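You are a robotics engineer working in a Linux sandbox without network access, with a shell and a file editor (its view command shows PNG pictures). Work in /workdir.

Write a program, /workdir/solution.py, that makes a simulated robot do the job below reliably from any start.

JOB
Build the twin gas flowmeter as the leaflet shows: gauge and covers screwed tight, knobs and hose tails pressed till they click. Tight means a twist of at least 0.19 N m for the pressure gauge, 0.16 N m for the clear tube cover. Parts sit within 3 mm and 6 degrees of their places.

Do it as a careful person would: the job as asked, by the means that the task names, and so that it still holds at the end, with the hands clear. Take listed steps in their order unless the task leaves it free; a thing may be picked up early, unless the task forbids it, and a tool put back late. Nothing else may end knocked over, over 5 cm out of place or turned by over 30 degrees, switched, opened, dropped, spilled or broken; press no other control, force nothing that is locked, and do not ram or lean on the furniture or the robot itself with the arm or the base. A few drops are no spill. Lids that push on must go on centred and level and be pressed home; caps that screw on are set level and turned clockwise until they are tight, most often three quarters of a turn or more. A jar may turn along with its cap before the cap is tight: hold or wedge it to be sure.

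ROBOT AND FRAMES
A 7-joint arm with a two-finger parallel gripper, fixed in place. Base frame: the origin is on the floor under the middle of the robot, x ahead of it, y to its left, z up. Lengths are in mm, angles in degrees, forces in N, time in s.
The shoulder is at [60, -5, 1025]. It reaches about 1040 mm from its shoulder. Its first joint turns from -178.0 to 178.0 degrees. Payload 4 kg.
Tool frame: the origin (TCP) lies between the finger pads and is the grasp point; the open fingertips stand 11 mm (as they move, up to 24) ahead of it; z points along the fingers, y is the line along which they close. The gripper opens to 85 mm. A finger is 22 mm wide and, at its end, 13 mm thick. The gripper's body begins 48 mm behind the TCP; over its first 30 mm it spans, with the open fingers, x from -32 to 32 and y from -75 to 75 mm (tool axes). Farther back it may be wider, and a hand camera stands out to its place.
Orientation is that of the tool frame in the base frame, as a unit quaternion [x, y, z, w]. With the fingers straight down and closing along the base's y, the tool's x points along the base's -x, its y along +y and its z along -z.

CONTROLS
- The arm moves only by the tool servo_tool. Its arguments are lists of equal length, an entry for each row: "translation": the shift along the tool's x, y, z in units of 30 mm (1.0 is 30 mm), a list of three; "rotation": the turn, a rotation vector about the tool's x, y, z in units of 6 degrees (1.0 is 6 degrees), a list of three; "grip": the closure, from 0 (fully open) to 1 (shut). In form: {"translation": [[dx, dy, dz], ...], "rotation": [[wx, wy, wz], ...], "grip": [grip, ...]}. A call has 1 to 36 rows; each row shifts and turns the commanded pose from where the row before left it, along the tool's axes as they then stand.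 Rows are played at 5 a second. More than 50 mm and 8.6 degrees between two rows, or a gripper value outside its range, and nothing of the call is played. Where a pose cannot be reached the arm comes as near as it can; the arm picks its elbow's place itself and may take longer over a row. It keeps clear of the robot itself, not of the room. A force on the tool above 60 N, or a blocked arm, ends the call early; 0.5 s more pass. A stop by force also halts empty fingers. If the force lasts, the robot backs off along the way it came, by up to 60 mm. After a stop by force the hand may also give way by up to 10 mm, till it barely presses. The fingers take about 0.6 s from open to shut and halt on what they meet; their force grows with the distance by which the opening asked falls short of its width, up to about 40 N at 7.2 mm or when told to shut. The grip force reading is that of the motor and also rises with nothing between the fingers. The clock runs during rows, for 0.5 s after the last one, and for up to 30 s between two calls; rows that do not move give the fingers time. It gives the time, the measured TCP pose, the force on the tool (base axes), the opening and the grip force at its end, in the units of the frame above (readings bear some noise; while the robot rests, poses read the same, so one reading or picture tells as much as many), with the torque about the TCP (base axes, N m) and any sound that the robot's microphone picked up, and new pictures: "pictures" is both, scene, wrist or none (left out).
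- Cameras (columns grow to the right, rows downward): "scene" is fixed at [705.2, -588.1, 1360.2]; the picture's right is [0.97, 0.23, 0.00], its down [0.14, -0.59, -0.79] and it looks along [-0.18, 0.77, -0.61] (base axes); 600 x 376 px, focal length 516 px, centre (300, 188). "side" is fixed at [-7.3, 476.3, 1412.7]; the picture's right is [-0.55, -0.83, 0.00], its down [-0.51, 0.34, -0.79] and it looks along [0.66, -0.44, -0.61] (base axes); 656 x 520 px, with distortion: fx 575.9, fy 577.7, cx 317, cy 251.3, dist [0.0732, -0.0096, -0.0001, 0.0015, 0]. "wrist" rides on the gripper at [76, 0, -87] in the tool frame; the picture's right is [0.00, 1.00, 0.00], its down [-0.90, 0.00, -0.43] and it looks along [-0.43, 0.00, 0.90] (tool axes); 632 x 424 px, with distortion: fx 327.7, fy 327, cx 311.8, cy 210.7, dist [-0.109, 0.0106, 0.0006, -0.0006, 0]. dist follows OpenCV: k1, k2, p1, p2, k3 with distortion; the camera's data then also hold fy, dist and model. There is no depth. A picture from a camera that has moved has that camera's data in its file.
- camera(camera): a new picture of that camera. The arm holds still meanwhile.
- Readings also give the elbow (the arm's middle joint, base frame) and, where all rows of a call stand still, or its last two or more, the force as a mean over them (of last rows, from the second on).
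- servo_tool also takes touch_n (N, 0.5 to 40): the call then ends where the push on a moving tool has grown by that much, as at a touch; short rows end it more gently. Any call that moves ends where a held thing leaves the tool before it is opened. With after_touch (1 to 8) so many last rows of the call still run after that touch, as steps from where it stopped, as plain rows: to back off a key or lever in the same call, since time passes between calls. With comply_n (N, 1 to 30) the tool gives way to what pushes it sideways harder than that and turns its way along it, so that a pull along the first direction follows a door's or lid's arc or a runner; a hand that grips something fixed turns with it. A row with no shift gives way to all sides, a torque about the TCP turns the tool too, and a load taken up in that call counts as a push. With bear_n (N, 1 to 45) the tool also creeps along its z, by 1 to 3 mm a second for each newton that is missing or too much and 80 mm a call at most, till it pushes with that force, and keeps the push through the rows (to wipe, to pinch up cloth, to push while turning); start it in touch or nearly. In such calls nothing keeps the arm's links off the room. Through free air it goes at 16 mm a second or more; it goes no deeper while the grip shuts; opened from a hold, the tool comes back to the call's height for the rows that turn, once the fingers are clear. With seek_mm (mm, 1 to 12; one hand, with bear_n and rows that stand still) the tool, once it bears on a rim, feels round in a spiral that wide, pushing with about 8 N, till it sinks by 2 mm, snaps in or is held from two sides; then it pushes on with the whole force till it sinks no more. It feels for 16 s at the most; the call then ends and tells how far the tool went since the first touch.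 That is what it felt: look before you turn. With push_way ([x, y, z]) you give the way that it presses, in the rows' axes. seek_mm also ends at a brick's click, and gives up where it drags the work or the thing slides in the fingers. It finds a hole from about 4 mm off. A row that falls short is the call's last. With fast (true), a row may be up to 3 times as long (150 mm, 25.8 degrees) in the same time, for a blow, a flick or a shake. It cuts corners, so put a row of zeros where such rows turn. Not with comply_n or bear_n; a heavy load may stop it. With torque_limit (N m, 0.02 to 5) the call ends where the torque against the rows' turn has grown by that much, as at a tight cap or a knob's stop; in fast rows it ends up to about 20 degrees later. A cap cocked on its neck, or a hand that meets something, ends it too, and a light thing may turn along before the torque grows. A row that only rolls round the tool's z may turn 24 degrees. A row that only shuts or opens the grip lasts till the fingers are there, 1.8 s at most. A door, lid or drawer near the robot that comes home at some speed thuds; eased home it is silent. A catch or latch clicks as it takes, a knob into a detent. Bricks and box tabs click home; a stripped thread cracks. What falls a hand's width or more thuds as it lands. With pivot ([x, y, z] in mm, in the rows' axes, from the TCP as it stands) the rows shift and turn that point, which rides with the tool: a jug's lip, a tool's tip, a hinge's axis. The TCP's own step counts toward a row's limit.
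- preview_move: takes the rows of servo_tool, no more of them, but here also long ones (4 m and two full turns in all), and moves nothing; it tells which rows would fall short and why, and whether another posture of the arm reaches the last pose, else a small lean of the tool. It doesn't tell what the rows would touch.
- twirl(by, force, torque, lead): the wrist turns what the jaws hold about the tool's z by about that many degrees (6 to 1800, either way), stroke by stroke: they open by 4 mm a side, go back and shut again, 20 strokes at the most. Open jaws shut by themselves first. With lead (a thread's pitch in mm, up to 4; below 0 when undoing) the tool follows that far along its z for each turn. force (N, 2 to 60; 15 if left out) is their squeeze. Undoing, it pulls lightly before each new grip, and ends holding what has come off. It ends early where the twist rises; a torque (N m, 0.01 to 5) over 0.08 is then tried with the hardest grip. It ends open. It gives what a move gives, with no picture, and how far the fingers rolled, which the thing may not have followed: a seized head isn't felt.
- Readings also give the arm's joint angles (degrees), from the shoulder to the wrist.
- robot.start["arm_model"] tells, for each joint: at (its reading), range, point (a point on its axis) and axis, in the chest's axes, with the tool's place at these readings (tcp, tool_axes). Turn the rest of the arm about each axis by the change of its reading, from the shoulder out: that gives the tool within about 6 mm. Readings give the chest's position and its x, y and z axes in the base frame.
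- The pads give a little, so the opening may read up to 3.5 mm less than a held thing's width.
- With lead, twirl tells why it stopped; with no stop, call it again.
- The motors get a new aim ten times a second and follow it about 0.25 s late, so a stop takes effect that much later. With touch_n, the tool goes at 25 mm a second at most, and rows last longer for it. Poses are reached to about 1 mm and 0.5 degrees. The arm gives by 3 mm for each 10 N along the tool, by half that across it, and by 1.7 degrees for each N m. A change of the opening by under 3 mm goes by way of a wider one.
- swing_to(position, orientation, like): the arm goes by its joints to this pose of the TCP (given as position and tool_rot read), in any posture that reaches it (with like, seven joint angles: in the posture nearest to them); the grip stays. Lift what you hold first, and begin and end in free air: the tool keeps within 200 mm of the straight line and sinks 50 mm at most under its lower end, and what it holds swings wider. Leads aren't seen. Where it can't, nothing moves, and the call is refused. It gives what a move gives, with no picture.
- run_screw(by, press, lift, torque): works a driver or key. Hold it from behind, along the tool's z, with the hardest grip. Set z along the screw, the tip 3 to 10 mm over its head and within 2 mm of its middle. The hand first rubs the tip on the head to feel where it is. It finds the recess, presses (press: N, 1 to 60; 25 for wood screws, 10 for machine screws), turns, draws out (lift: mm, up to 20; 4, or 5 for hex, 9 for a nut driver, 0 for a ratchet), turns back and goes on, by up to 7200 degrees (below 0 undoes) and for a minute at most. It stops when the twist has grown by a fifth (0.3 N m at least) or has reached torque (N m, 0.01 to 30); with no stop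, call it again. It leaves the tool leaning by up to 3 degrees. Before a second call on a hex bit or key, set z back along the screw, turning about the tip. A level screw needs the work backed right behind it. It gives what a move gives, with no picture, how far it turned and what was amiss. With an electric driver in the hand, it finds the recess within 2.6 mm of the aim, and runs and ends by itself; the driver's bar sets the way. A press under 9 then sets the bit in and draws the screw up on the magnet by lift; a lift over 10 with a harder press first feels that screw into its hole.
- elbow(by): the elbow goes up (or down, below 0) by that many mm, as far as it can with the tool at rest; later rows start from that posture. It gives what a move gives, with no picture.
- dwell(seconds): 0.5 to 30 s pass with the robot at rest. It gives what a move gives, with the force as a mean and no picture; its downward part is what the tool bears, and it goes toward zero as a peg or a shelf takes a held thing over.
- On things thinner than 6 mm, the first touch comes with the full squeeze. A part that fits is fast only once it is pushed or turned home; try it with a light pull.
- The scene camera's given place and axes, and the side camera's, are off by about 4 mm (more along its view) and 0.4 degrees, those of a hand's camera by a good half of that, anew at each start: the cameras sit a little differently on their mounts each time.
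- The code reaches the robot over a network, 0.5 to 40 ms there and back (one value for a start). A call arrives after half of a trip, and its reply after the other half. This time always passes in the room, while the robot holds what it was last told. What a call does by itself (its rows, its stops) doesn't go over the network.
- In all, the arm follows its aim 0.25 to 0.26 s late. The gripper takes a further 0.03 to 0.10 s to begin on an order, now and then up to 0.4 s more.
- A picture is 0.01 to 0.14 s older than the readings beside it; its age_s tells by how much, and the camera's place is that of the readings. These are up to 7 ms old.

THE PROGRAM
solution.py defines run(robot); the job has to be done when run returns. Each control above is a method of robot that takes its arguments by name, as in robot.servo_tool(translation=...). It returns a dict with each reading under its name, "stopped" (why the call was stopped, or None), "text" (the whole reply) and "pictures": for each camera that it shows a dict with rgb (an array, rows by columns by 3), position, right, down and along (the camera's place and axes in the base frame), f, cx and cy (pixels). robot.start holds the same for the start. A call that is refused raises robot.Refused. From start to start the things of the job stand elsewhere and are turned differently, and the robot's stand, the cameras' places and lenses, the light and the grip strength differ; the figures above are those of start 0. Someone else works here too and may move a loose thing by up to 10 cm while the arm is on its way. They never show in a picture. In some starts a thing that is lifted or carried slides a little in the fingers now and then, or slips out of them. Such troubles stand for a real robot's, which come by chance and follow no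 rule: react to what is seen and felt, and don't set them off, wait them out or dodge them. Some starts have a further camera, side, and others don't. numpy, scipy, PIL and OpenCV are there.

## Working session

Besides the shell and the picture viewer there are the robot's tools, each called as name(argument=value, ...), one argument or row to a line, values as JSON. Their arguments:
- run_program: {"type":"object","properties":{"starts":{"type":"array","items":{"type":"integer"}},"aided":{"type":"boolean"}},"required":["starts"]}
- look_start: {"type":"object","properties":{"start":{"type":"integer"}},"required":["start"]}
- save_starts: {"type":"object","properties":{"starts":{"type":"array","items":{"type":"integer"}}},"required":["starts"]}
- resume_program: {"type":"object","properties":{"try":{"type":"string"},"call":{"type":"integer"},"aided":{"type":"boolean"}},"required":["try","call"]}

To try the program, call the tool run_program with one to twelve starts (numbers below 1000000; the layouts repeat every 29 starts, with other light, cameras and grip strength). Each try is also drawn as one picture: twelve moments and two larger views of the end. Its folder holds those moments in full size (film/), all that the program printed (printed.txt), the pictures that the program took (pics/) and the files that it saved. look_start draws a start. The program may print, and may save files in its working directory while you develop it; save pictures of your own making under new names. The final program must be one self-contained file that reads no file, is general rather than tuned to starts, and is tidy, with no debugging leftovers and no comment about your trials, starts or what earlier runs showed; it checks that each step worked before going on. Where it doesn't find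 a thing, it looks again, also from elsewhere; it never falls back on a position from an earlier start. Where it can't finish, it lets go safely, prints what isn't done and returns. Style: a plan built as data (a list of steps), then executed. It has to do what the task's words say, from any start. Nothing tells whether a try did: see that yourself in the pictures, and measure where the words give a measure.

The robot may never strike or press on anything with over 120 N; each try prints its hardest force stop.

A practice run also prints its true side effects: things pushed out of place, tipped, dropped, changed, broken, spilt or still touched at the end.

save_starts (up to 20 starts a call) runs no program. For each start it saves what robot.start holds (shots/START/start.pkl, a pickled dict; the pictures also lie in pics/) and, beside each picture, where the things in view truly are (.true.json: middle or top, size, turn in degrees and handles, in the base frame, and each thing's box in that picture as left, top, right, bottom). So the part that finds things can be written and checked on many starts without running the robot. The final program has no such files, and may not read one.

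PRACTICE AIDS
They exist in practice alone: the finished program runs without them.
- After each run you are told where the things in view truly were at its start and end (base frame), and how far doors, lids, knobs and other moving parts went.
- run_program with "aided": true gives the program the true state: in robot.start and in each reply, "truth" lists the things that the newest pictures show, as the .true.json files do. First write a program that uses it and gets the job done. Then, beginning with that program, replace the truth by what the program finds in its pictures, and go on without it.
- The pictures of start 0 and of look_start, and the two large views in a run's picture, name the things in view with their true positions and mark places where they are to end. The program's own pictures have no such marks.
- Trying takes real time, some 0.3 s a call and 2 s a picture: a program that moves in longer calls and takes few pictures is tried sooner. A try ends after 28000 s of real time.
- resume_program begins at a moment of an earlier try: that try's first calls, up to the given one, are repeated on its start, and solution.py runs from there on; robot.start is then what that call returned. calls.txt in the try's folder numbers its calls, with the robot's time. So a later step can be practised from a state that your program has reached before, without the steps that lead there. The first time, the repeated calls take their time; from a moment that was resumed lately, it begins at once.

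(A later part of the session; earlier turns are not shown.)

```bash
cd /workdir/dev; cat src/d_view*
```

```text
# ---------------------------------------------------------------- pictures

LENS = ("f", "fy", "cx", "cy", "dist", "right", "down", "along")


def ramp(values, low, high):
    return np.clip((values - low) / (high - low), 0, 1)


def blur(image, sigma):
    return cv2.GaussianBlur(image, (0, 0), sigma)


def white_of(images):
    """The colour that plain light grey has under this light."""
    pixels = np.vstack([image[:250:4, ::4].reshape(-1, 3) for image in images]).astype(float) + 1
    level = pixels.mean(1)
    return np.median(pixels[(pixels.max(1) < 1.4 * pixels.min(1)) & (level >= np.median(level))], 0)


@dataclass
class Optics:
    """What is learnt about the hand camera: its white, and its mount's error as a shift and a turn."""
    white: np.ndarray = None
    mount: np.ndarray = field(default_factory=lambda: np.zeros(6))


class View:
    """A picture of the hand camera together with the pose it was taken from."""

    def __init__(self, picture, position, gap, optics):
        self.rgb, self.gap, self.optics = picture["rgb"], gap, optics
        self.lens = {"fy": picture["f"], "dist": np.zeros(5), **{key: picture[key] for key in LENS if key in picture}}
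        axes = np.array([picture["right"], picture["down"], picture["along"]]).T
        self.tool = Pose(position, Rotation.from_matrix(axes @ CAMERA_AXES.T).as_matrix())
        self.focal, self.centre = np.array([self.lens[key] for key in LENS[:4]], float).reshape(2, 2)
        self.distortion = np.array(self.lens["dist"], float)

    def camera(self, change=0.0):
        mount = self.optics.mount + change
        return Pose(self.tool.to_world(CAMERA_AT + mount[:3]), self.tool.R @ CAMERA_AXES @ spin(mount[3:]))

    def project(self, points, change=0.0):
        local = self.camera(change).to_local(points)
        x, y = np.moveaxis(local[..., :2] / np.maximum(local[..., 2:], 1.0), -1, 0)
        k1, k2, p1, p2, _ = self.distortion
        r2 = x * x + y * y
        gain = 1 + k1 * r2 + k2 * r2 * r2
        bent = np.stack([x * gain + 2 * p1 * x * y + p2 * (r2 + 2 * x * x),
                         y * gain + 2 * p2 * x * y + p1 * (r2 + 2 * y * y)], -1)
        return np.clip(bent, -20, 20) * self.focal + self.centre

    def rays(self, pixels):
        flat = cv2.undistortPoints(((pixels - self.centre) / self.focal)[:, None], np.eye(3), self.distortion)
        return unit(np.c_[flat[:, 0], np.ones(len(flat))] @ self.camera().R.T)

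    def scale_at(self, point):
        """Millimetres to a pixel."""
        return norm(point - self.camera().p) / self.focal[0]

    def pick(self, image, pixels):
        index = np.rint(pixels).astype(int)
        return image[index[..., 1].clip(0, image.shape[0] - 1), index[..., 0].clip(0, image.shape[1] - 1)]

    def shows(self, points):
        return self.pick(self.open_sight, self.project(points)) > 0

    def halved(self):
        """The same view at half the size, in which a rough guess still meets its edges."""
        return View({"rgb": cv2.resize(self.rgb, None, fx=0.5, fy=0.5, interpolation=cv2.INTER_AREA),
                     **self.lens, **{key: self.lens[key] / 2 for key in LENS[:4]}},
                    self.tool.p, self.gap, self.optics)

    def compare(self, earlier):
        """Adds the map "new" of the edges that an earlier picture from the same place does not have."""
        before = cv2.dilate(abs(earlier.edges), np.ones((7, 7), np.uint8))
        self.colours["new"] = np.uint8(255 * ramp(blur(ramp(abs(self.edges) - before, 0.15, 0.5), 2), 0, 0.4))

    @cached_property
    def open_sight(self):
        """Mask of the picture without its border and the fingers."""
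        mask = np.zeros(self.rgb.shape[:2], np.uint8)
        mask[4:-4, 4:-4] = 1
        for box, side in product(finger_boxes(self.gap + 1), (1, -1)):
            points = self.tool.to_world(box_surface(*box, 10) * [1, side, 1])
            pixels = self.project(points[self.camera().to_local(points)[:, 2] > 25])
            cv2.fillConvexPoly(mask, cv2.convexHull(np.rint(pixels).astype(np.int32)), 0)
        return mask

    @cached_property
    def tones(self):
        """Brightness, redness and blueness on a log scale; plain light grey is about 0 in each."""
        r, g, b = np.moveaxis(np.log(self.rgb / self.optics.white + 0.08), -1, 0)
        return np.dstack([(r + g + b) / 3, r - g, b - g]).astype(np.float32)

    @cached_property
    def contrasts(self):
        """The tones, weighted so that a change of colour counts for more than a shadow."""
        return self.tones * np.float32([1, 3, 3])

    @cached_property
    def edges(self):
        """Direction of the edge at each pixel as a doubled angle; its length is 1 at a sharp edge."""
        fine, broad = ((cv2.Sobel(image, -1, 1, 0) + 1j * cv2.Sobel(image, -1, 0, 1)) / 8
                       for image in (blur(self.contrasts, 0.8), blur(self.contrasts, 3)))
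        power = (abs(fine) ** 2).sum(2) + 1e-9
        sharp = ramp((fine * broad.conj()).real.sum(2) / power, 1.0, 0.55)
        return (sharp * (fine ** 2).sum(2) / (power + 0.022 ** 2)).astype(np.complex64)

    @cached_property
    def colours(self):
        """How much each pixel looks like each of the kit's colours, from 0 to 1."""
        level, red, blue = cv2.split(blur(self.tones, 0.8))
        grey, cyan = ramp(np.hypot(red, blue), 0.22, 0.12), blue - red
        bright = blur(level, 2)
        maps = {"red": ramp(red, 0.3, 0.55),
                "green": ramp(-red, 0.15, 0.35) * ramp(-blue, 0.0, 0.2),
                "blue": ramp(blue, 0.15, 0.35),
                "brass": ramp(-blue, 0.25, 0.6) * ramp(red, 0.5, 0.35) * ramp(red, 0.0, 0.1),
                "wood": ramp(-blue, 0.1, 0.2) * ramp(red, 0.4, 0.3) * ramp(red, 0.03, 0.08),
                "white": grey * ramp(bright - blur(level, 9), 0.02, 0.14) * ramp(bright, -0.3, -0.1)}
        maps["new"] = np.zeros_like(level)
        maps["dark"] = grey * ramp(level, -0.3, -0.5)
        maps["cyan"] = ramp(cyan, -0.15, 0.0) * ramp(cyan - blur(cyan, 12), 0.03, 0.25) * ramp(level, -0.9, -0.6)
        return {name: np.uint8(255 * image) for name, image in maps.items()}


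def colour_at(views, colour, points):
    """How much the points show a colour, as a mean over the views that have them in sight."""
    total, seen = 0.0, 0.0
    for view in views:
        pixels = view.project(points)
        shown = view.pick(view.open_sight, pixels)
        total, seen = total + shown * (view.pick(view.colours[colour], pixels) / 255), seen + shown
    return total / np.maximum(seen, min(len(views), 1.5))


# ---------------------------------------------------------------- outlines and their fit to pictures

def circle(radius, centre, spacing=2.0):
    """Points of a level circle and their outward directions."""
    angles = np.linspace(0, 360, max(12, int(2 * np.pi * radius / spacing)), endpoint=False)
    outward = np.c_[cos(angles), sin(angles), 0 * angles]
    return centre + radius * outward, outward


def rectangle(half_x, half_y, z):
    """Points of a level rectangle and their outward directions."""
    points, outward = [], []
    for way in np.array([(1, 0, 0), (0, 1, 0), (-1, 0, 0), (0, -1, 0)], float):
        points.append((way + np.linspace(-0.9, 0.9, 14)[:, None] * np.cross(UP, way)) * [half_x, half_y, 0] + z * UP)
        outward.append(np.tile(way, (14, 1)))
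    return np.vstack(points), np.vstack(outward)


def far_rims(rims, eye):
    """Of rims with their outward directions, the stretches that stand out against what is behind them."""
    points, outward = map(np.vstack, zip(*rims))
    far = (unit(eye - points) * outward).sum(1) < 0.05
    return points[far], np.cross(UP, outward[far])


def block_outline(eye):
    rims = [rectangle(*slab) for slab in BLOCK_SLABS]
    for x, y, radius, z, way in BLOCK_RINGS:
        points, outward = circle(radius, np.array([x, y, z]), 2.5)
        if radius > 2 or unit(eye - points[0])[2] > 0.8:
            rims.append((points, outward if way > 0 else outward / 100))
    return far_rims(rims, eye)


def tray_outline(_eye):
    points, outward = rectangle(*TRAY_HALVES, TRAY_HEIGHT)
    return points, np.cross(UP, outward)


def hidden_by(cylinder, points, eye):
    """Which points an upright cylinder about the origin hides from the eye."""
    radius, low, high = cylinder
    ray = eye - points
    a, b = (ray[:, :2] ** 2).sum(1) + 1e-9, (ray[:, :2] * points[:, :2]).sum(1)
    root = np.sqrt(np.maximum(b * b - a * ((points[:, :2] ** 2).sum(1) - (radius - 0.3) ** 2), 0))
    ends = (np.array([[low + 0.3], [high - 0.3]]) - points[:, 2]) / np.where(ray[:, 2] == 0, 1e-9, ray[:, 2])
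    return np.max([(-b - root) / a, ends.min(0), 0 * a], 0) < np.minimum((-b + root) / a, ends.max(0))


@lru_cache(None)
def rims_of(kind):
    rings = {(r, z) for r, low, high in kind.body for z in (low, high)
             if not any(wider > r and z in (a, b) for wider, a, b in kind.body)}
    points, outward = map(np.vstack, zip(*(circle(r, z * UP) for r, z in sorted(rings) + list(kind.rings))))
    return points, np.cross(UP, outward)


def part_outline(kind, lowest=-1.0):
    """A function that gives a part's visible edges (points and directions) for an eye in its frame."""
    def outline(eye):
        points, tangents = ([item] for item in rims_of(kind))
        for (radius, low, high), side in product(kind.body, (1, -1)):
            if norm(eye[:2]) > 1.5 * radius:
                graze = bearing(eye) + side * np.degrees(np.arccos(radius / norm(eye[:2])))
                spacing = 2.0 * (1 + kind.clear) / norm(unit(eye)[:2])
                heights = np.arange(low + 1, high, spacing)[:, None]
                points.append(radius * heading(graze) + heights * UP)
                tangents.append(UP + 0 * heights)
        points, tangents = np.vstack(points), np.vstack(tangents)
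        shown = points[:, 2] > lowest
        for cylinder in kind.body:
            if not kind.clear or cylinder[2] - cylinder[1] < 20:
                shown &= ~hidden_by(cylinder, points, eye)
        return points[shown], tangents[shown]
    return outline


def traced(view, outline, pose):
    """An outline's points in sight: their pixels, their normals there, and the share of line each stands for."""
    points, tangents = outline(pose.to_local(view.camera().p))
    pixels = view.project(pose.to_world(points))
    along = (view.project(pose.to_world(points + 0.1 * unit(tangents))) - pixels) * 10
    shown = view.pick(view.open_sight, pixels) > 0
    share = np.minimum(norm(along) * view.scale_at(pose.p), 1) ** 2
    return points[shown], pixels[shown], unit(along)[shown, ::-1] * [1, -1], share[shown]


def agreement(views, outline, pose, shifts=np.zeros((1, 3))):
    """How well the pictures' edges agree with an outline (up to 1), for each shift of its pose."""
    total, count = np.zeros(len(shifts)), 0
    for view in views:
        points, pixels, normals, share = traced(view, outline, pose)
        if len(points):
            middle = pose.to_world(points.mean(0))
            moved = pixels + (view.project(middle + shifts) - view.project(middle))[:, None]
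            edge = view.pick(view.edges, moved) * (normals @ [1, -1j]) ** 2
            total += np.maximum(3 * edge.real - 2 * abs(edge), -0.3 * abs(edge)) @ share
            count += share.sum()
    return total / max(count, 15)


def square_of(reach, step):
    line = np.arange(-np.ceil(reach / step), np.ceil(reach / step) + 0.5) * step
    return np.array([(x, y, 0.0) for x in line for y in line])


def best_match(views, outline, poses, reach):
    """The pose, among these and their level shifts, whose outline agrees best with the pictures."""
    shifts = square_of(reach, 1.2 * min(view.scale_at(poses[0].p) for view in views))
    scores = np.array([agreement(views, outline, pose, shifts) for pose in poses])
    which, shift = np.unravel_index(scores.argmax(), scores.shape)
    return poses[which].shifted(shifts[shift]), scores.max()


def nearest_match(view, outline, pose, window):
    """The points of an outline, put where the whole of it agrees best with the picture within a window of pixels."""
    moved, score = best_match([view], outline, [pose], window * view.scale_at(pose.p))
    points, pixels, normals, share = traced(view, outline, moved)
    return points, pixels, normals, share * ramp(score, 0.15, 0.4)


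def nearest_edges(view, outline, pose, window):
    """For each point of an outline, the strongest edge across it within a window of pixels."""
    points, pixels, normals, share = traced(view, outline, pose)
    steps = np.arange(-window - 2, window + 2.1, 0.25)
    probes = pixels[:, None] + steps[:, None] * normals[:, None]
    profiles = np.stack([ndimage.map_coordinates(view.contrasts[..., c], [probes[..., 1], probes[..., 0]], order=1)
                         for c in range(3)], -1)
    strength = norm(ndimage.gaussian_filter1d(profiles, 2.5, axis=1, order=1)) * 4
    before, here, after = strength[:, 7:-9], strength[:, 8:-8], strength[:, 9:-7]
    peaks = np.where((here >= before) & (here > after), here / (1 + (steps[8:-8] / window) ** 2), 0)
    best = np.arange(len(points)), peaks.argmax(1)
    bend = np.minimum(before[best] - 2 * here[best] + after[best], -1e-9)
    offset = steps[8:-8][best[1]] + 0.125 * (before[best] - after[best]) / bend
    found = peaks[best] > 0.02
    return (points[found], (pixels + offset[:, None] * normals)[found], normals[found],
            (share * ramp(here[best], 0.0, 0.1))[found])


def adjust(views, outline, pose, freedom, pivot=None, axes=np.eye(3), windows=(2.5, 1.5, 1.5)):
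    """Moves a pose until its outline lies on the pictures' edges.

    `freedom` says how far it may be off along and about `axes`. With six more numbers the camera's
    mount is corrected as well.
    """
    pivot = pose.p if pivot is None else pivot
    freedom = np.r_[freedom, np.zeros(12 - len(freedom))]

    def placed(x):
        about = spin(axes @ x[3:6])
        return Pose(pivot + about @ (pose.p - pivot) + axes @ x[:3], about @ pose.R)

    def misfit(x):
        return np.concatenate([((view.project(placed(x).to_world(points), x[6:]) - pixels) * normals).sum(1)
                               for view, (points, pixels, normals, _) in zip(views, marks)])

    x, free, mount = np.zeros(12), np.flatnonzero(freedom), views[0].optics.mount.copy()
    for window in windows:
        views[0].optics.mount = mount + x[6:]
        marks = [(nearest_edges if window < 6 else nearest_match)(view, outline, placed(x), window) for view in views]
        views[0].optics.mount = mount
        trust = np.concatenate([mark[3] for mark in marks])
        slopes = np.stack([(misfit(x + 0.01 * np.eye(12)[i]) - misfit(x)) * 100 for i in free], 1)
        for _ in range(5):
            off = misfit(x)
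            weighted = slopes.T * trust / (1 + (off * 3 / window) ** 2)
            x[free] -= np.linalg.solve(weighted @ slopes + np.diag(freedom[free] ** -2.0),
                                       weighted @ off + x[free] / freedom[free] ** 2)
    views[0].optics.mount = mount + x[6:]
    return placed(x)
```

```bash
cd /workdir/dev; cat src/e_bench*
```

```text
# ---------------------------------------------------------------- finding things

SURE, LIKELY = 0.42, 0.12       # merits from afar: a part is there, or the place is worth a closer look
GRID = np.stack(np.meshgrid(np.arange(100.0, 1100, 3), np.arange(-300.0, 760, 3), indexing="ij"), -1)


def lifted(xy, z):
    return np.concatenate([xy, np.broadcast_to(z, xy.shape[:-1])[..., None]], -1)


def peaks_of(values, least, most):
    """Grid places of the highest separate peaks."""
    values = ndimage.gaussian_filter(values, 1.0)
    top = (values == ndimage.maximum_filter(values, 5)) & (values > least)
    return GRID[top][np.argsort(-values[top])[:most]]


def find_block(views):
    """The block's pose from its outline and its two blue ports, or the hose tails in them; else None."""
    x, y, _, z, _ = BLOCK_RINGS[2]
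    ports = np.vstack([peaks_of(blur(colour_at(views, colour, lifted(GRID, TABLE + height)), 2), 0.05, 12)
                       for colour, height in (("blue", z), (TAIL.colour, TAIL.seat[2] + TAIL.mark))])
    guesses = [Pose(lifted((a + b) / 2, TABLE) - y * heading(bearing(a - b) + 90 + off), turn("z", bearing(a - b) + off))
               for a, b in combinations(ports, 2) if abs(norm(a - b) - 2 * x) < 10
               for off in (-2, 0, 2, 178, 180, 182)]
    if not guesses:
        return None
    pose, score = best_match(views, block_outline, guesses, 6)
    return pose if score > 0.3 else None


def find_tray(views):
    """The tray's pose from its wood and its rim, or None."""
    wood = colour_at(views, "wood", lifted(GRID, TABLE + TRAY_HEIGHT)) > 0.6
    labels, count = ndimage.label(ndimage.binary_opening(wood, iterations=3))
    if not count:
        return None
    cells = GRID[labels == np.bincount(labels[labels > 0]).argmax()]
    centre, _, angle = cv2.minAreaRect(cells.astype(np.float32))
    guesses = [Pose(lifted(np.array(centre), TABLE), turn("z", angle + side + off))
               for side in (0, 90) for off in range(-3, 4)]
    pose, score = best_match(views, tray_outline, guesses, 14)
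    return adjust(views, tray_outline, pose, (5, 5, 0, 0, 0, 3)) if score > 0.3 else None


def triangulate(views):
    """Points in space from features that two views share."""
    sift, matcher = cv2.SIFT_create(1500), cv2.BFMatcher()
    features = []
    for view in views:
        spots, codes = sift.detectAndCompute(cv2.cvtColor(view.rgb, cv2.COLOR_RGB2GRAY), view.open_sight)
        if len(spots) > 10:
            features.append((view.camera().p, view.rays(np.array([spot.pt for spot in spots])), codes))
    cloud = [np.zeros((0, 3))]
    for (eye_a, rays_a, codes_a), (eye_b, rays_b, codes_b) in combinations(features, 2):
        pairs = [(m.queryIdx, m.trainIdx) for m, n in matcher.knnMatch(codes_a, codes_b, 2)
                 if m.distance < 0.8 * n.distance]
        if pairs:
            a, b = rays_a[[i for i, _ in pairs]], rays_b[[j for _, j in pairs]]
            across = np.cross(a, b)
            size = np.maximum((across ** 2).sum(1), 1e-6)
            depth = (np.cross(eye_b - eye_a, b) * across).sum(1) / size
            sound = (abs(unit(across) @ (eye_b - eye_a)) < 4) & (size > 0.03) & (depth > 100)
            cloud.append((eye_a + depth[:, None] * a)[sound])
    return np.vstack(cloud)


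def find_leaflet(views):
    """The leaning card as a pose (x along its foot, z out of its face) and its half width, or None."""
    cloud = triangulate(views)
    cloud = cloud[(cloud[:, 2] > TABLE + 5) & (cloud[:, 2] < TABLE + 400)]
    high = cloud[cloud[:, 2] > TABLE + 60]
    if len(high) < 15:
        return None
    trios = high[np.random.default_rng(0).integers(len(high), size=(500, 3))]
    normals = unit(np.cross(trios[:, 1] - trios[:, 0], trios[:, 2] - trios[:, 0]))
    near = (abs(((cloud[:, None] - trios[:, 0]) * normals).sum(2)) < 4) & (abs(abs(normals[:, 2]) - 0.5) < 0.35)
    face = cloud[near[:, near.sum(0).argmax()]]
    if len(face) < 15:
        return None
    normal = np.linalg.svd(face - face.mean(0), full_matrices=False)[2][2]
    normal = normal * np.sign(normal[2])
    along = unit(np.cross(UP, normal))
    left, right = np.percentile((face - face.mean(0)) @ along, (1.5, 98.5))
    return (Pose(face.mean(0) + along * (left + right) / 2, np.array([along, np.cross(normal, along), normal]).T),
            (right - left) / 2 + 50)


def outline_of(part):
    """A part's outline without what is sunk in the tray."""
    sunk = part.upright and abs(part.bottom + part.kind.sunk - TABLE - TRAY_HEIGHT) < 1
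    return part_outline(part.kind, part.kind.sunk + 1 if sunk and part.kind.sunk else -1)


def settle(views, part, loose=False):
    """Refines a part's pose: as it rests on the level, or `loose` to lean on something."""
    lie = (6, 0, 10) if loose else (0.3, 0, 1.5)
    freedom = (5, 5, *lie, 10) if part.level else (5, 5, 0, 0, 0, 0)
    return Part(part.kind, adjust(views, outline_of(part), part.pose, freedom, part.middle,
                                  turn("z", bearing(part.axis)), (4, 2.5, 1.5, 1.5)[not loose:]))


def colour_of(views, part):
    """How much a part shows its own colour where it is thought to be."""
    kind = part.kind
    if kind is GAUGE and not part.upright:
        return 0.22
    heights = (kind.mark,) if kind.height > 30 else (3, kind.mark)
    return max(colour_at(views, kind.colour, part.pose.to_world(circle(kind.width * share, z * UP)[0])).mean()
               for z in heights for share in (0.15, 0.35))


def sense_of(views, part):
    """Evidence, from -1 to 1, that a part with like ends is the way round that it is thought to be."""
    kind, votes = part.kind, 0.0
    if kind is TUBE and part.level:
        foot, top = (colour_at(views, kind.colour, part.pose.to_world(circle(4, z * UP)[0])).mean() for z in (9, 70))
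        votes = 2 * (top - foot)
    for view, (way, z) in product(views if kind.hollow else (), ((-1, 0), (1, kind.height))):
        facing = way * unit(view.camera().p - part.at(z)) @ part.axis
        inside, outside = (view.pick(view.tones[..., 0], view.project(part.pose.to_world(circle(r, z * UP)[0])))
                           for r in (0.6 * kind.hollow[0], (kind.hollow[0] + kind.radius) / 2))
        darker = ramp(np.median(outside) - np.median(inside), 0.02, 0.16)
        votes += ramp(facing, 0.2, 0.5) * (2 * darker - 1) * (1 if z == kind.hollow[1] else -1)
    return np.clip(votes, -1, 1)


def merit(views, part):
    """How well the pictures bear out a part's outline and colour, up to about 1."""
    fit = agreement(views, outline_of(part), part.pose)[0] * ramp(colour_of(views, part), 0.0, 0.25)
    return fit * (1 + 0.2 * sense_of(views, part)) - 0.04 * (not part.upright)


def convincing(kind):
    """The merit that a close look must give; clear parts show fainter edges."""
    return 0.22 if kind.clear else 0.32


def still_there(views, part):
    near = [view for view in views if view.shows(part.middle)]
    return bool(near) and merit(near, settle(near, part)) > 1.5 * LIKELY


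def holds_float(views, seat):
    """Whether a tube is redder at the float's place than higher up."""
    low, high = (np.mean([view.pick(view.tones[..., 1], view.project(circle(2, seat + z * UP)[0])) for view in views])
                 for z in (FLOAT.height - 3, FLOAT.height + 12))
    return low - high > 0.17


@dataclass
class Bench:
    """What is known of the things on the table."""
    block: Pose = None
    tray: Pose = None
    leaflet: tuple = None
    parts: list = field(default_factory=list)
    firm: list = field(default_factory=list)        # points known to lie over the table top

    def loose(self, kind=None):
        return [part for part in self.parts if not part.side and kind in (None, part.kind)]

    def missing(self):
        return [kind for kind in KINDS if sum(part.kind is kind for part in self.parts) < kind.count]

    def fitted(self, kind, side):
        return next((part for part in self.parts if part.kind is kind and part.side == side), None)

    def seat(self, kind, side):
        return self.block.to_world(np.array(kind.seat) * [side, 1, 1])

    def mouth(self, kind, side):
        """Where a part's foot first meets its seat."""
        return self.seat(kind, side) + kind.travel * UP

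    def is_at_seat(self, part, side):
        return part.upright and norm((part.pose.p - self.seat(part.kind, side))[:2]) < 4

    def safe_level(self):
        """The height above which the hand cannot meet a part whose place is not known."""
        return TABLE + max([TRAY_HEIGHT + kind.height for kind in self.missing()], default=0)

    def move_block(self, block):
        self.block = block
        for part in self.parts:
            if part.side:
                part.pose = Pose(self.seat(part.kind, part.side), np.eye(3))

    def note_table(self):
        """Notes where things stand: between those places there is sure to be table top."""
        self.firm = [part.pose.p for part in self.parts] + [
            pose.to_world([x * a, y * b, 0]) for pose, x, y, _ in self.slabs() for a, b in product((1, -1), (1, -1))]
        if self.leaflet:
            face, half = self.leaflet
            foot = face.p - face.R[:, 1] * (face.p[2] - TABLE) / face.R[2, 1]
            self.firm += [foot + side * half * face.R[:, 0] for side in (1, -1)]

    def slabs(self):
        slabs = [(self.block, x, y, TABLE + top) for x, y, top in BLOCK_SLABS]
        return slabs + ([(self.tray, *TRAY_HALVES, TABLE + TRAY_HEIGHT)] if self.tray else [])

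    def ground(self, xy):
        height = np.full(xy.shape[:-1], TABLE)
        for pose, half_x, half_y, top in self.slabs():
            local = abs(pose.to_local(lifted(xy, TABLE)))
            height = np.where((local[..., 0] < half_x) & (local[..., 1] < half_y), np.maximum(height, top), height)
        return height

    def has_room_for(self, part):
        """Whether a part could be there without being inside something else."""
        core = np.array([part.at(part.kind.height * share) for share in (0.3, 0.5, 0.8)])
        return Obstacles(self).clearance(core) > min(0.6 * part.kind.radius, 4)

    def stances(self, kind, xy, height, fallen):
        """The ways in which a part may rest with its axis at `height` over `xy`, each as a list of poses."""
        reach = kind.height / 2 + 5 if fallen else 3
        grounds = np.unique(self.ground(xy + square_of(reach, reach / 2)[:, :2]))
        step = 15 if kind.height < 60 else 6
        for ground in grounds:
            for sunk in {0, kind.sunk * (ground == TABLE + TRAY_HEIGHT)}:
                yield [resting(kind, UP, xy, ground - sunk, height)]
            for slant in kind.slants if fallen else ():
                azimuths = [0] if slant == 180 else np.arange(0, 180 if slant == 90 and kind is FLOAT else 360, step)
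                yield [resting(kind, heading(azimuth + bearing(xy - SHOULDER[:2]) + 90, 90 - slant), xy, ground, height)
                       for azimuth in azimuths]

    def recognise(self, views, kind, xy, height, reach, fallen):
        """Fits of a part that has its axis at `height` over about `xy`, with their merits, best first."""
        rough = [view.halved() if view.scale_at(lifted(xy, TABLE)) < kind.height / 50 else view for view in views]
        fits = []
        for poses in self.stances(kind, xy, height, fallen):
            outline = outline_of(Part(kind, poses[0]))
            part = Part(kind, best_match(rough, outline, poses, reach)[0])
            ways = (part, part.flipped()) if part.level and (kind.hollow or kind is TUBE) else (part,)
            fits += [settle(views, settle(rough, way, kind.height > 60)) for way in ways]
        return sorted(((part, merit(views, part)) for part in fits), key=lambda fit: -fit[1])

    def spots(self, views, colour, heights, size, most):
        """Places clear of the known things at which a colour stands out at `heights` over the ground."""
        tint = colour_at(views, colour, lifted(GRID, self.ground(GRID) + heights))
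        tint, obstacles = blur(tint, size / 18) - blur(tint, size / 3), Obstacles(self)
        spots = (lifted(xy, self.ground(xy)) for xy in peaks_of(tint * self.nearness, 0.08, 150))
        return [spot for spot in spots if obstacles.clearance(spot[None] + 5 * UP) > 0][:most]

    @property
    def nearness(self):
        """For the grid: 1 round the block and the tray, less far from them."""
        return 1 - 0.6 * ramp(3 * ndimage.distance_transform_edt(self.ground(GRID) == TABLE), 150, 300)

    def candidates(self, views, kind, fallen):
        """Fits of a kind of part wherever its colour, or something new, stands out; with their merits."""
        standing = kind.mark - kind.sunk * (self.ground(GRID) == TABLE + TRAY_HEIGHT)
        clues = [(spot, kind.mark, 8) for spot in self.spots(views, kind.colour, standing, kind.width, 8)]
        if fallen:
            size = max(kind.height, kind.width)
            clues = clues[:6] if size < 30 else []
            for colour in sorted({kind.colour, "new"} - {"white", "dark"}):
                clues += [(spot, kind.height / 2, 6 + size / 5)
                          for spot in self.spots(views, colour, kind.radius, 1.3 * size, 3)]
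            if kind is COVER:
                clues += [(spot, kind.mark, 12) for spot in self.spots(views, kind.colour, kind.radius, kind.width, 6)]
        for spot, height, reach in clues:
            near = [view for view in views if view.shows(spot + kind.radius * UP)]
            if near:
                yield self.recognise(near, kind, spot[:2], height, reach, fallen)[0]

    def is_over_table(self, point, margin):
        hull = cv2.convexHull(np.float32([known[:2] for known in self.firm]))
        return cv2.pointPolygonTest(hull, (float(point[0]), float(point[1])), True) > margin

    def free_spots(self, part, obstacles):
        """Places on the table with room round them, handiest first."""
        spots = [lifted(xy, TABLE) for xy in GRID[::8, ::8].reshape(-1, 2) if self.is_over_table(xy, 10)]
        room = [min(obstacles.clearance(spot[None] + 10 * UP, table=False), 70) for spot in spots]
        cost = [norm(spot - part.pose.p) / 10 + abs(norm((spot - SHOULDER)[:2]) - 600) / 10 - space
                for spot, space in zip(spots, room)]
        return [spots[i] for i in np.argsort(cost) if room[i] > part.kind.radius + 15]


class Obstacles:
    """The things on the table as rounded boxes that reach down to it.

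    Since nothing overhangs, the way straight up from a free pose is free as well.
    """

    def __init__(self, bench, without=(), open_at=None, also=(), floor=TABLE):
        rows = [(*pose.p[:2], bearing(pose.R[:, 0]), x, y, 0, top) for pose, x, y, top in bench.slabs()]
        posts = [(*bench.block.to_world([x, y, 0])[:2], 0, 0, 0, r, TABLE + top) for x, y, r, top in BLOCK_POSTS]
        for part in [part for part in bench.parts if part not in without] + list(also):
            kind = part.kind
            if part.level:
                half = kind.height / 2 * norm(part.axis[:2]) + kind.radius * abs(part.axis[2])
                rows.append((*part.middle[:2], bearing(part.axis), half, kind.radius, 0,
                             part.pose.p[2] + lift_of(kind, -part.axis)))
            else:
                posts += [(*part.middle[:2], 0, 0, 0, r, max(part.at(a)[2], part.at(b)[2])) for r, a, b in kind.body]
        rows += [post for post in posts if open_at is None or norm(np.array(post[:2]) - open_at[:2]) > 6]
        self.boxes, self.leaflet, self.floor = np.array(rows, float), bench.leaflet, floor

    def squared_to(self, point):
        """The azimuths along and across the walls near a point."""
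        walls = self.boxes[(self.boxes[:, 3] > 0) & (self.distances(lifted(point[None, :2], TABLE))[0] < 25), 2]
        return np.add.outer(np.unique(walls), np.arange(0, 360, 90)).ravel()

    def distances(self, points):
        x, y, azimuth, half_x, half_y, radius, top = self.boxes.T
        dx, dy = points[:, :1] - x, points[:, 1:2] - y
        along = abs(dx * cos(azimuth) + dy * sin(azimuth)) - half_x
        across = abs(dy * cos(azimuth) - dx * sin(azimuth)) - half_y
        return corner_distance(corner_distance(along, across) - radius, 3 * (points[:, 2:] - top))

    def clearance(self, points, table=True):
        """Least distance from the points to anything; height counts threefold, being known better."""
        least = 3 * (points[:, 2].min() - self.floor) if table else 200.0
        if self.leaflet:
            local = self.leaflet[0].to_local(points)
            beside, above = abs(local[:, 0]) - self.leaflet[1], points[:, 2] - TABLE - 300
            least = min(least, np.max([local[:, 2] - 4, beside, above], 0).min())
        points = points[points[:, 2] < self.boxes[:, 6].max() + 30]
        return min(least, self.distances(points).min(initial=90.0))


def corner_distance(a, b):
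    return np.hypot(np.maximum(a, 0), np.maximum(b, 0)) + np.minimum(np.maximum(a, b), 0)
```

```bash
cd /workdir/dev; cat src/f_plan* src/g_arm*
```

```text
# ---------------------------------------------------------------- choosing grips, viewpoints and paths

LOOK_MARGIN, TRAVEL_MARGIN, FINGER_MARGIN, SNUG_MARGIN = 12.0, 15.0, 2.5, 0.8
WIDE_PLAY, RELEASE_PLAY, SNUG_PLAY = 13.0, 7.0, 4.0
HANDY_REACH = 790.0
SLIDE = 8.0             # how far a part may have slid down in the fingers unnoticed


@dataclass
class Transfer:
    """How a part is taken and where it is put."""
    pick: Pose
    place: Pose
    opening: float
    width: float
    sweep: tuple = (0, 0)   # how far the hand may turn from `place` about the part, either way


def foot_in_hand(kind, axis, stretch, width, floors, asides=range(-14, 15), overhang=0.0):
    """Where a part's foot should be in the tool frame for the longest hold, and that hold's length.

    `axis` is the part's in the tool frame. The middle of the `stretch` that may be held comes to one of `asides`
    from the pads' middle. `floors` pairs each tilt that the tool will have with the height that the pads must
    then keep over the part's lowest point. A hold may lie past the pads' ends by `overhang`.
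    """
    (low, high), tip = stretch, fingertip(width)
    middles = np.array([(x, 0, tip - depth) for x in asides for depth in np.arange(-6, 24, 0.5)])
    feet = middles - (low + high) / 2 * axis
    allowed = np.ones(len(feet), bool)
    for tilt, floor in floors:
        up = tool_up(tilt)
        lowest = min(np.array([side * PAD_HALF_WIDTH, 0, tip]) @ up for side in (1, -1))
        allowed &= lowest - feet @ up + lift_of(kind, np.array([norm(np.cross(axis, up)), 0, axis @ up])) >= floor
    half, along = (high - low) / 2, axis
    if abs(axis[1]) > 0.7:
        half, along = min(kind.body[0][0], kind.body[-1][0]), tool_up(floors[0][0])
    line = middles[:, None] + np.arange(0.25 - half, half, 0.5)[:, None] * along
    inside = (ramp(PAD_HALF_WIDTH - abs(line[..., 0]), 0, 4) * ramp(tip + overhang - line[..., 2], 0, 1)
              * ramp(line[..., 2] - tip + PAD_LENGTH - 8, 0, 1))
    hold = inside.sum(1) / 2 * allowed
    centring = abs((line[..., 0] * inside).sum(1) / (inside.sum(1) + 1e-9)) + abs(tip - 11 - middles[:, 2]) / 4
    best = (np.minimum(hold, 24) - 0.05 * centring).argmax()
    return feet[best], hold[best]


def strain(pose, points, obstacles, headroom, margin=FINGER_MARGIN):
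    """How awkward a pose of the hand is; infinite where it is not to be had."""
    free = min(ease(pose), ease(pose.raised(headroom)))
    room = obstacles.clearance(pose.to_world(points)) if free > 0 else -1
    if room < margin:
        return np.inf
    return max(0, 8 - room) ** 2 / 5 + max(0, 20 - free) / 10


def round_about(point, step):
    return bearing(point - SHOULDER) + np.arange(-180, 181, step)


def holding(foot, azimuth, tilt, foot_in_tool):
    R = attitude(azimuth, tilt)
    return Pose(foot - R @ foot_in_tool, R)


def easiest(poses, *conditions):
    costs = [strain(pose, *conditions) for pose in poses]
    costs = [cost + abs(joints_for(pose)[6]) / 300 if cost < np.inf else cost for cost, pose in zip(costs, poses)]
    return min(costs), poses[int(np.argmin(costs))]


def cheapest(options):
    return min(options, key=lambda option: option[0])


def best_pick(part, azimuths, tilt, foot, width, obstacles, snug=False):
    """The cost, the pose and the opening of the easiest way to get the fingers round a part."""
    poses, options = [holding(part.pose.p, azimuth, tilt, foot) for azimuth in azimuths], []
    for play in (WIDE_PLAY, RELEASE_PLAY, SNUG_PLAY)[:2 + snug]:
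        opening = min(width + play, FULL_GAP)
        cost, pose = easiest(poses, hand_points(width, opening), obstacles, 30, SNUG_MARGIN if snug else FINGER_MARGIN)
        options.append((cost + 25 / play - 25 / WIDE_PLAY, pose, opening))
    return cheapest(options)


def best_sweep(poses, points, obstacles, headroom, travel):
    """Of poses round a screwed part, the widest free run and the pose in it at which to set the part on."""
    labels, count = ndimage.label([strain(pose, points, obstacles, travel) < 5 for pose in poses])
    if not count:
        return np.inf, None, None
    run = np.flatnonzero(labels == np.bincount(labels[labels > 0]).argmax())
    cost, place = easiest([poses[i] for i in run], points, obstacles, headroom)
    at, span = poses.index(place), 10 * (len(run) - 1)
    return cost + 400 / min(span + 1, 200), place, (10 * (run[0] - at), 10 * (run[-1] - at))


def approach_height(kind):
    """How far above its seat a part's foot is clear of everything that is fitted before it."""
    return (STOPPER.seat[2] + STOPPER.height - kind.seat[2] if kind is COVER else kind.travel) + 14


def plan_fitting(bench, part, side):
    """The best way to take an upright part to its seat, or None."""
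    kind, seat = part.kind, bench.seat(part.kind, side)
    at_pick, at_seat = Obstacles(bench, [part], part.pose.p), Obstacles(bench, [part], seat)
    headroom, points = approach_height(kind), hand_points(kind.width + RELEASE_PLAY)
    if kind is FLOAT:
        seat, headroom = bench.mouth(kind, side) - kind.pad_floor * UP, 20
    best, least = None, np.inf
    for tilt, spare in product(range(0, 61, 5), (0, 3, 6)):
        foot, hold = foot_in_hand(kind, tool_up(tilt), kind.band, kind.width, [(tilt, kind.pad_floor + spare)])
        cost = tilt / 15 + 25 / max(hold, 0.1)
        if hold < 4 or cost >= least:
            continue
        poses = [holding(seat, azimuth, tilt, foot) for azimuth in round_about(seat, 10)]
        at_place, place, sweep = (best_sweep(poses, points, at_seat, headroom, kind.travel) if kind.twist
                                  else (*easiest(poses, points, at_seat, headroom), (0, 0)))
        if cost + at_place < least:
            at_start, pick, opening = best_pick(part, round_about(part.pose.p, 15), tilt, foot, kind.width, at_pick)
            if cost + at_place + at_start < least:
                best, least = Transfer(pick, place, opening, kind.width, sweep), cost + at_place + at_start
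    return best


def can_be_stood_up(part, obstacles):
    """Whether there is room to take a lying part with the hand tilted far enough to set it upright."""
    poses = [Pose(lifted(part.middle[:2], TABLE + 29), attitude(bearing(part.axis) + back, tilt))
             for back, tilt in ((180, 55), (0, -35))]
    return (obstacles.clearance(part.surface(), table=False) > 15
            and easiest(poses, hand_points(part.kind.width + WIDE_PLAY), obstacles, 30)[0] < 2)


def plan_set_down(held, width, tilt, spots, obstacles):
    """The cost and the pose of the best way to put a held part on one of the spots, with the tool at `tilt`."""
    kind, points, best = held.kind, hand_points(min(width + WIDE_PLAY, FULL_GAP)), (np.inf, None)
    for count, spot in enumerate(spots[:150:3]):
        poses = []
        for azimuth in round_about(spot, 15):
            rest = Part(kind, resting(kind, attitude(azimuth, tilt) @ held.axis, spot[:2], TABLE, kind.height / 2))
            if not rest.level or can_be_stood_up(rest, obstacles):
                pose = holding(rest.pose.p, azimuth, tilt, held.pose.p)
                poses.append(pose.raised(max(0, TABLE + 2.5 - pose.to_world(points)[:, 2].min())))
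        if poses:
            best = cheapest([best, easiest(poses, points, obstacles, 40)])
        if best[0] < 1.5 + count / 4:
            break
    return best


def ways_to_take(part, obstacles, endwise):
    """Sets of azimuths from which the hand can close on a part, with the stretch that it holds and the width."""
    radius, *stretch = part.kind.bulk
    if not part.level:
        return [(np.r_[round_about(part.pose.p, 20), obstacles.squared_to(part.middle)], stretch, 2 * radius)]
    ways = [([bearing(part.axis) + side], stretch, 2 * radius) for side in (0, 180)]
    if endwise and abs(part.axis[2]) < 0.3 and part.kind.height + SNUG_PLAY <= FULL_GAP:
        ways += [([bearing(part.axis) + side], (0, part.kind.height), part.kind.height) for side in (90, -90)]
    return ways


def picks_for_turning(part, slants, obstacles, snug):
    """Ways to take a part so that it can be put down at one of `slants` from upright, with their costs."""
    kind = part.kind
    floors = (1.2, 3, 7, BLOCK_SLABS[0][2] + 1, TRAY_HEIGHT + 1) if snug else (1.5, 3, 6, 9)
    asides = ([0], [-4], [4], [-7], [7], [-9], [9], [-14], [14]) if snug else (range(-14, 15),)
    for (azimuths, stretch, width), tilt in product(ways_to_take(part, obstacles, snug), range(-40, 61, 5)):
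        axis = attitude(azimuths[0], tilt).T @ part.axis
        endwise = abs(axis[1]) > 0.7
        afters = [max(tilt, 0)] if endwise else [wrapped(lean_of(axis) - slant) for slant in slants]
        afters = [after for after in afters if -42 < after < 62 and not (snug and abs(after - tilt) > 55)]
        handy = [azimuth for azimuth in azimuths if ease(Pose(part.middle + 15 * UP, attitude(azimuth, tilt))) > -8]
        for after, floor, aside in product(afters if handy else (), floors, asides):
            limits = [(tilt, floor), (after, -1.5 if kind is FLOAT else min(floor, 2.5))]
            foot, hold = foot_in_hand(kind, axis, stretch, width, limits, aside, snug * kind.radius / 7)
            if hold > 3:
                cost, pick, opening = best_pick(part, handy, tilt, foot, width, obstacles, snug)
                cost += 25 / hold + (abs(tilt) + abs(after)) / 30 + snug * abs(aside[0]) / 5
                if cost < np.inf:
                    yield cost, pick, opening, width, after


def plan_turning(bench, part, slants, snug, without=()):
    """The best way to take a part and put it down in the open at one of `slants` from upright, or None."""
    obstacles = Obstacles(bench, [part, *without])
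    picks = sorted(picks_for_turning(part, slants, obstacles, snug), key=lambda option: option[0])
    spots = bench.free_spots(part, obstacles) if picks else []
    best, least = None, np.inf
    for cost, pick, opening, width, after in picks[:8]:
        if cost < least - 1:
            at_place, place = plan_set_down(part.gripped(pick), width, after, spots, obstacles)
            if cost + at_place < least:
                best, least = Transfer(pick, place, opening, width), cost + at_place
    return best


def ways_out(bench, part):
    """Level shifts by which a part can slide out into the open."""
    obstacles, surface = Obstacles(bench, [part]), part.surface() + UP
    least = min(obstacles.clearance(surface, table=False), 0) - 1
    for azimuth in np.r_[obstacles.squared_to(part.middle), np.arange(0, 360, 30)]:
        for shift in np.arange(10, 300, 10)[:, None] * heading(azimuth):
            room = obstacles.clearance(surface + shift, table=False)
            if room < least or not bench.is_over_table(part.middle + shift, -25):
                break
            if room > 20 and norm(shift) > 25 and norm((part.middle + shift - SHOULDER)[:2]) < HANDY_REACH:
                yield shift
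                break


def plan_nudge(bench, part):
    """Where the shut fingers begin and end a push that slides a part into the open, and its shift; or None."""
    points, obstacles, on_the_way = hand_points(0), Obstacles(bench), Obstacles(bench, [part])
    azimuths, options = np.r_[round_about(part.middle, 20), on_the_way.squared_to(part.middle)], []
    for shift, azimuth, tilt in product(ways_out(bench, part), azimuths, range(0, 46, 15)):
        way, R = unit(shift), attitude(azimuth, tilt)
        rear = part.middle + way * ((part.surface() - part.middle) @ way).min()
        for behind, aside in product((19, 35), (0, 6, -6, 11, -11)):
            tip = rear - behind * way + aside * np.cross(UP, way)
            start = Pose(lifted(tip[:2], part.bottom + 2 + PAD_HALF_WIDTH * sin(tilt)) - fingertip(0) * R[:, 2], R)
            cost = norm(shift) / 40 + abs(aside) / 4 + tilt / 20 + strain(start, points, obstacles, 30, SNUG_MARGIN)
            if cost < np.inf:
                options.append((cost, start, start.shifted(shift + (behind - 12) * way), shift))
    for _, start, end, shift in sorted(options, key=lambda option: option[0]):
        if all(strain(pose, points, on_the_way, 30, SNUG_MARGIN) < np.inf for pose in straight(start, end, 12)):
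            return start, end, shift
    return None


def viewpoint(target, wish, distance, obstacles, screens, unlike=None, slant=0.0):
    """A free pose, turned as nearly like `wish` as may be, from which the camera has `target` in plain sight.

    If it can be, the line of sight is at least `slant` from the vertical and well away from that of the view `unlike`.
    """
    options = []
    for R in [wish] + [attitude(azimuth, tilt) for azimuth in round_about(target, 20) for tilt in range(-30, 61, 10)]:
        sight = R @ CAMERA_AXES @ unit(np.array([0, -0.1, 1]))
        apart = np.degrees(np.arccos(min(sight @ unit(target - unlike.camera().p), 1))) if unlike else 90
        hidden = screens.clearance(target - np.arange(15, 160, 5)[:, None] * sight) < 8
        cost = norm(spin_of(wish.T @ R)) + 12 * (max(0, slant - slant_of(-sight)) + max(0, 35 - apart)) + 400 * hidden
        options += [(cost + further, Pose(target - (distance + further) * sight - R @ CAMERA_AT, R))
                    for further in (0, 20, 45, 80, 130)]
    for _, pose in sorted(options, key=lambda option: option[0]):
        if (ease(pose) > 3 and joints_for(pose)[5] > 28
                and obstacles.clearance(pose.to_world(hand_points(FULL_GAP))) > LOOK_MARGIN):
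            return pose
    raise Setback("there is no place to look from")


def straight(start, goal, step):
    """Poses along the straight way, close enough together for one row each."""
    about = spin_of(start.R.T @ goal.R)
    count = 1 + int(max(norm(goal.p - start.p) / step, norm(about) / 8))
    return [Pose(start.p + (goal.p - start.p) * i / count, start.R @ spin(about * i / count))
            for i in range(1, count + 1)]


def between(start, goal):
    """Poses along the joints' straight way, close enough together for one row each."""
    a, b = joints_for(start), joints_for(goal)
    count = 1 + int(max(norm(goal.p - start.p) / 25, abs(a - b).max() / 6, norm(spin_of(start.R.T @ goal.R)) / 6))
    return [pose_for(a + (b - a) * i / count) for i in range(1, count + 1)]


def route(start, goal, obstacles, hand, load):
    """The lowest free way up, across and down for the points of the hand and its load: its two corners, or None."""
    def room(pose):
        return obstacles.clearance(np.vstack([pose.to_world(hand), pose.to_world(load) - SLIDE * UP]))

    def climbs(low, high):
        least = min(room(low) - 0.5, 5)
        return all(room(within_reach(low.raised(rise))) > least for rise in np.arange(10, high.p[2] - low.p[2], 10))

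    for level in np.arange(min(start.p[2], goal.p[2]), TABLE + 440, 12):
        first, last = (within_reach(pose.raised(max(0, level - pose.p[2]))) for pose in (start, goal))
        if (all(room(pose) > TRAVEL_MARGIN for pose in [first, last] + between(first, last))
                and climbs(start, first) and climbs(goal, last)):
            return first, last
    return None


# ---------------------------------------------------------------- moving the arm

class Arm:
    """Moves that are reckoned from the measured pose, the latest readings, and what the hand holds."""

    def __init__(self, robot):
        self.robot, self.optics = robot, Optics()
        self.opening, self.clicked = FULL_GAP, False
        self.held, self.width = None, 0.0       # the part in the hand, posed in the tool frame, and its width
        self.read(robot.start)

    def read(self, reply):
        self.pose = Pose(np.array(reply["position"], float), Rotation.from_quat(reply["tool_rot"]).as_matrix())
        self.gap, self.joints = reply["finger_gap"], np.array(reply["joint angles"])
        self.force = np.array(reply.get("mean force", reply["contact_force"]), float)
        self.torque, self.stopped = np.array(reply["ft_torque"], float), reply.get("stopped")
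        self.clicked |= any(sound in str(reply.get("heard")) for sound in ("snap", "click"))
        if self.held and self.gap < 0.4 * self.width:
            name, self.held = self.held.kind.name, None
            raise Setback(f"the {name} slipped out of the fingers")

    @property
    def foot(self):
        """Where the held part's foot is, unless it has slid."""
        return self.pose.to_world(self.held.pose.p)

    def follow(self, poses, **limits):
        """Goes through poses, a row to each; tells whether it got to the end."""
        path = [self.pose]
        for pose in poses:
            path += straight(path[-1], pose, 45)
        steps = list(zip(path, path[1:]))
        for first in range(0, len(steps), 36):
            rows = steps[first:first + 36]
            self.read(self.robot.servo_tool(
                translation=[(a.to_local(b.p) / 30).tolist() for a, b in rows],
                rotation=[(spin_of(a.R.T @ b.R) / 6).tolist() for a, b in rows],
                grip=[float(np.clip(1 - self.opening / FULL_GAP, 0, 1))] * len(rows), **limits))
            if self.stopped:
                return False
        return True

    def move(self, goal, step=20.0, rest=0, **limits):
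        return self.follow(straight(self.pose, goal, step) + [goal] * rest, **limits)

    def lift(self, by, step, **limits):
        return self.move(self.pose.raised(by), step, **limits)

    def set_fingers(self, opening):
        self.opening = min(opening, FULL_GAP)
        self.follow([self.pose] * 3)

    def glide(self, point, target, heights, touch):
        """Brings a point of the tool down on `target` by way of heights over it; False if it meets something."""
        return all(self.move(self.pose.shifted(target + height * UP - self.pose.to_world(point)), 2.5, touch_n=touch)
                   for height in heights)

    def rise(self):
        self.lift(20, 8)
        self.move(aloft(self.pose))

    def swing(self, goal):
        """Goes to a pose by way of free air, and gets the arm into its usual posture there."""
        self.rise()
        for drawn_in in (0, 40, 90):
            over = aloft(goal).shifted(-drawn_in * heading(bearing(wrist_of(goal))))
            try:
                self.read(self.robot.swing_to(position=over.p.tolist(), like=joints_for(over).tolist(),
                                              orientation=Rotation.from_matrix(over.R).as_quat().tolist()))
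            except self.robot.Refused:
                self.follow(between(self.pose, aloft(pose_for(joints_for(self.pose) * [1, 1, 1, 1, 0.5, 1, 0.5]))))
                continue
            self.follow(straight(self.pose, aloft(goal), 20) + straight(aloft(goal), goal, 20))
            return
        raise Setback("the arm finds no way")

    def in_posture(self):
        return abs(self.joints[2]) < 45 and self.joints[5] > 10 and abs(self.joints[6] - joints_for(self.pose)[6]) < 35

    def straighten(self):
        """Puts the elbow back on top."""
        if abs(self.joints[2]) > 25:
            self.read(self.robot.elbow(by=150))

    def travel(self, goal, obstacles, opening=None):
        """Takes the hand and its load to a free pose, and sets the fingers on the way."""
        hand = hand_points(round(self.gap), round(opening or self.gap))
        corners = route(self.pose, goal, obstacles, hand, self.held.surface() if self.held else np.zeros((0, 3)))
        if corners is None:
            raise Setback("there is no free way for the hand")
        first, last = corners
        arrived = norm(first.p - self.pose.p) < 1 or self.move(first)
        self.opening = opening or self.opening
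        if not (arrived and self.follow(between(self.pose, last) + [last])):
            raise Setback(f"the move was cut short ({self.stopped})")
        self.straighten()
        if norm(self.pose.p - last.p) > 10 or norm(spin_of(self.pose.R.T @ last.R)) > 4 or not self.in_posture():
            self.swing(last)
        if norm(self.pose.p - last.p) > 2.5 and norm(goal.p - last.p) > 1:
            self.move(last)
        if not self.move(goal, 15):
            raise Setback(f"the move was cut short ({self.stopped})")

    def look(self):
        picture = self.robot.camera(camera="wrist")["pictures"]["wrist"]
        return View(picture, self.pose.p, self.gap, self.optics)
```

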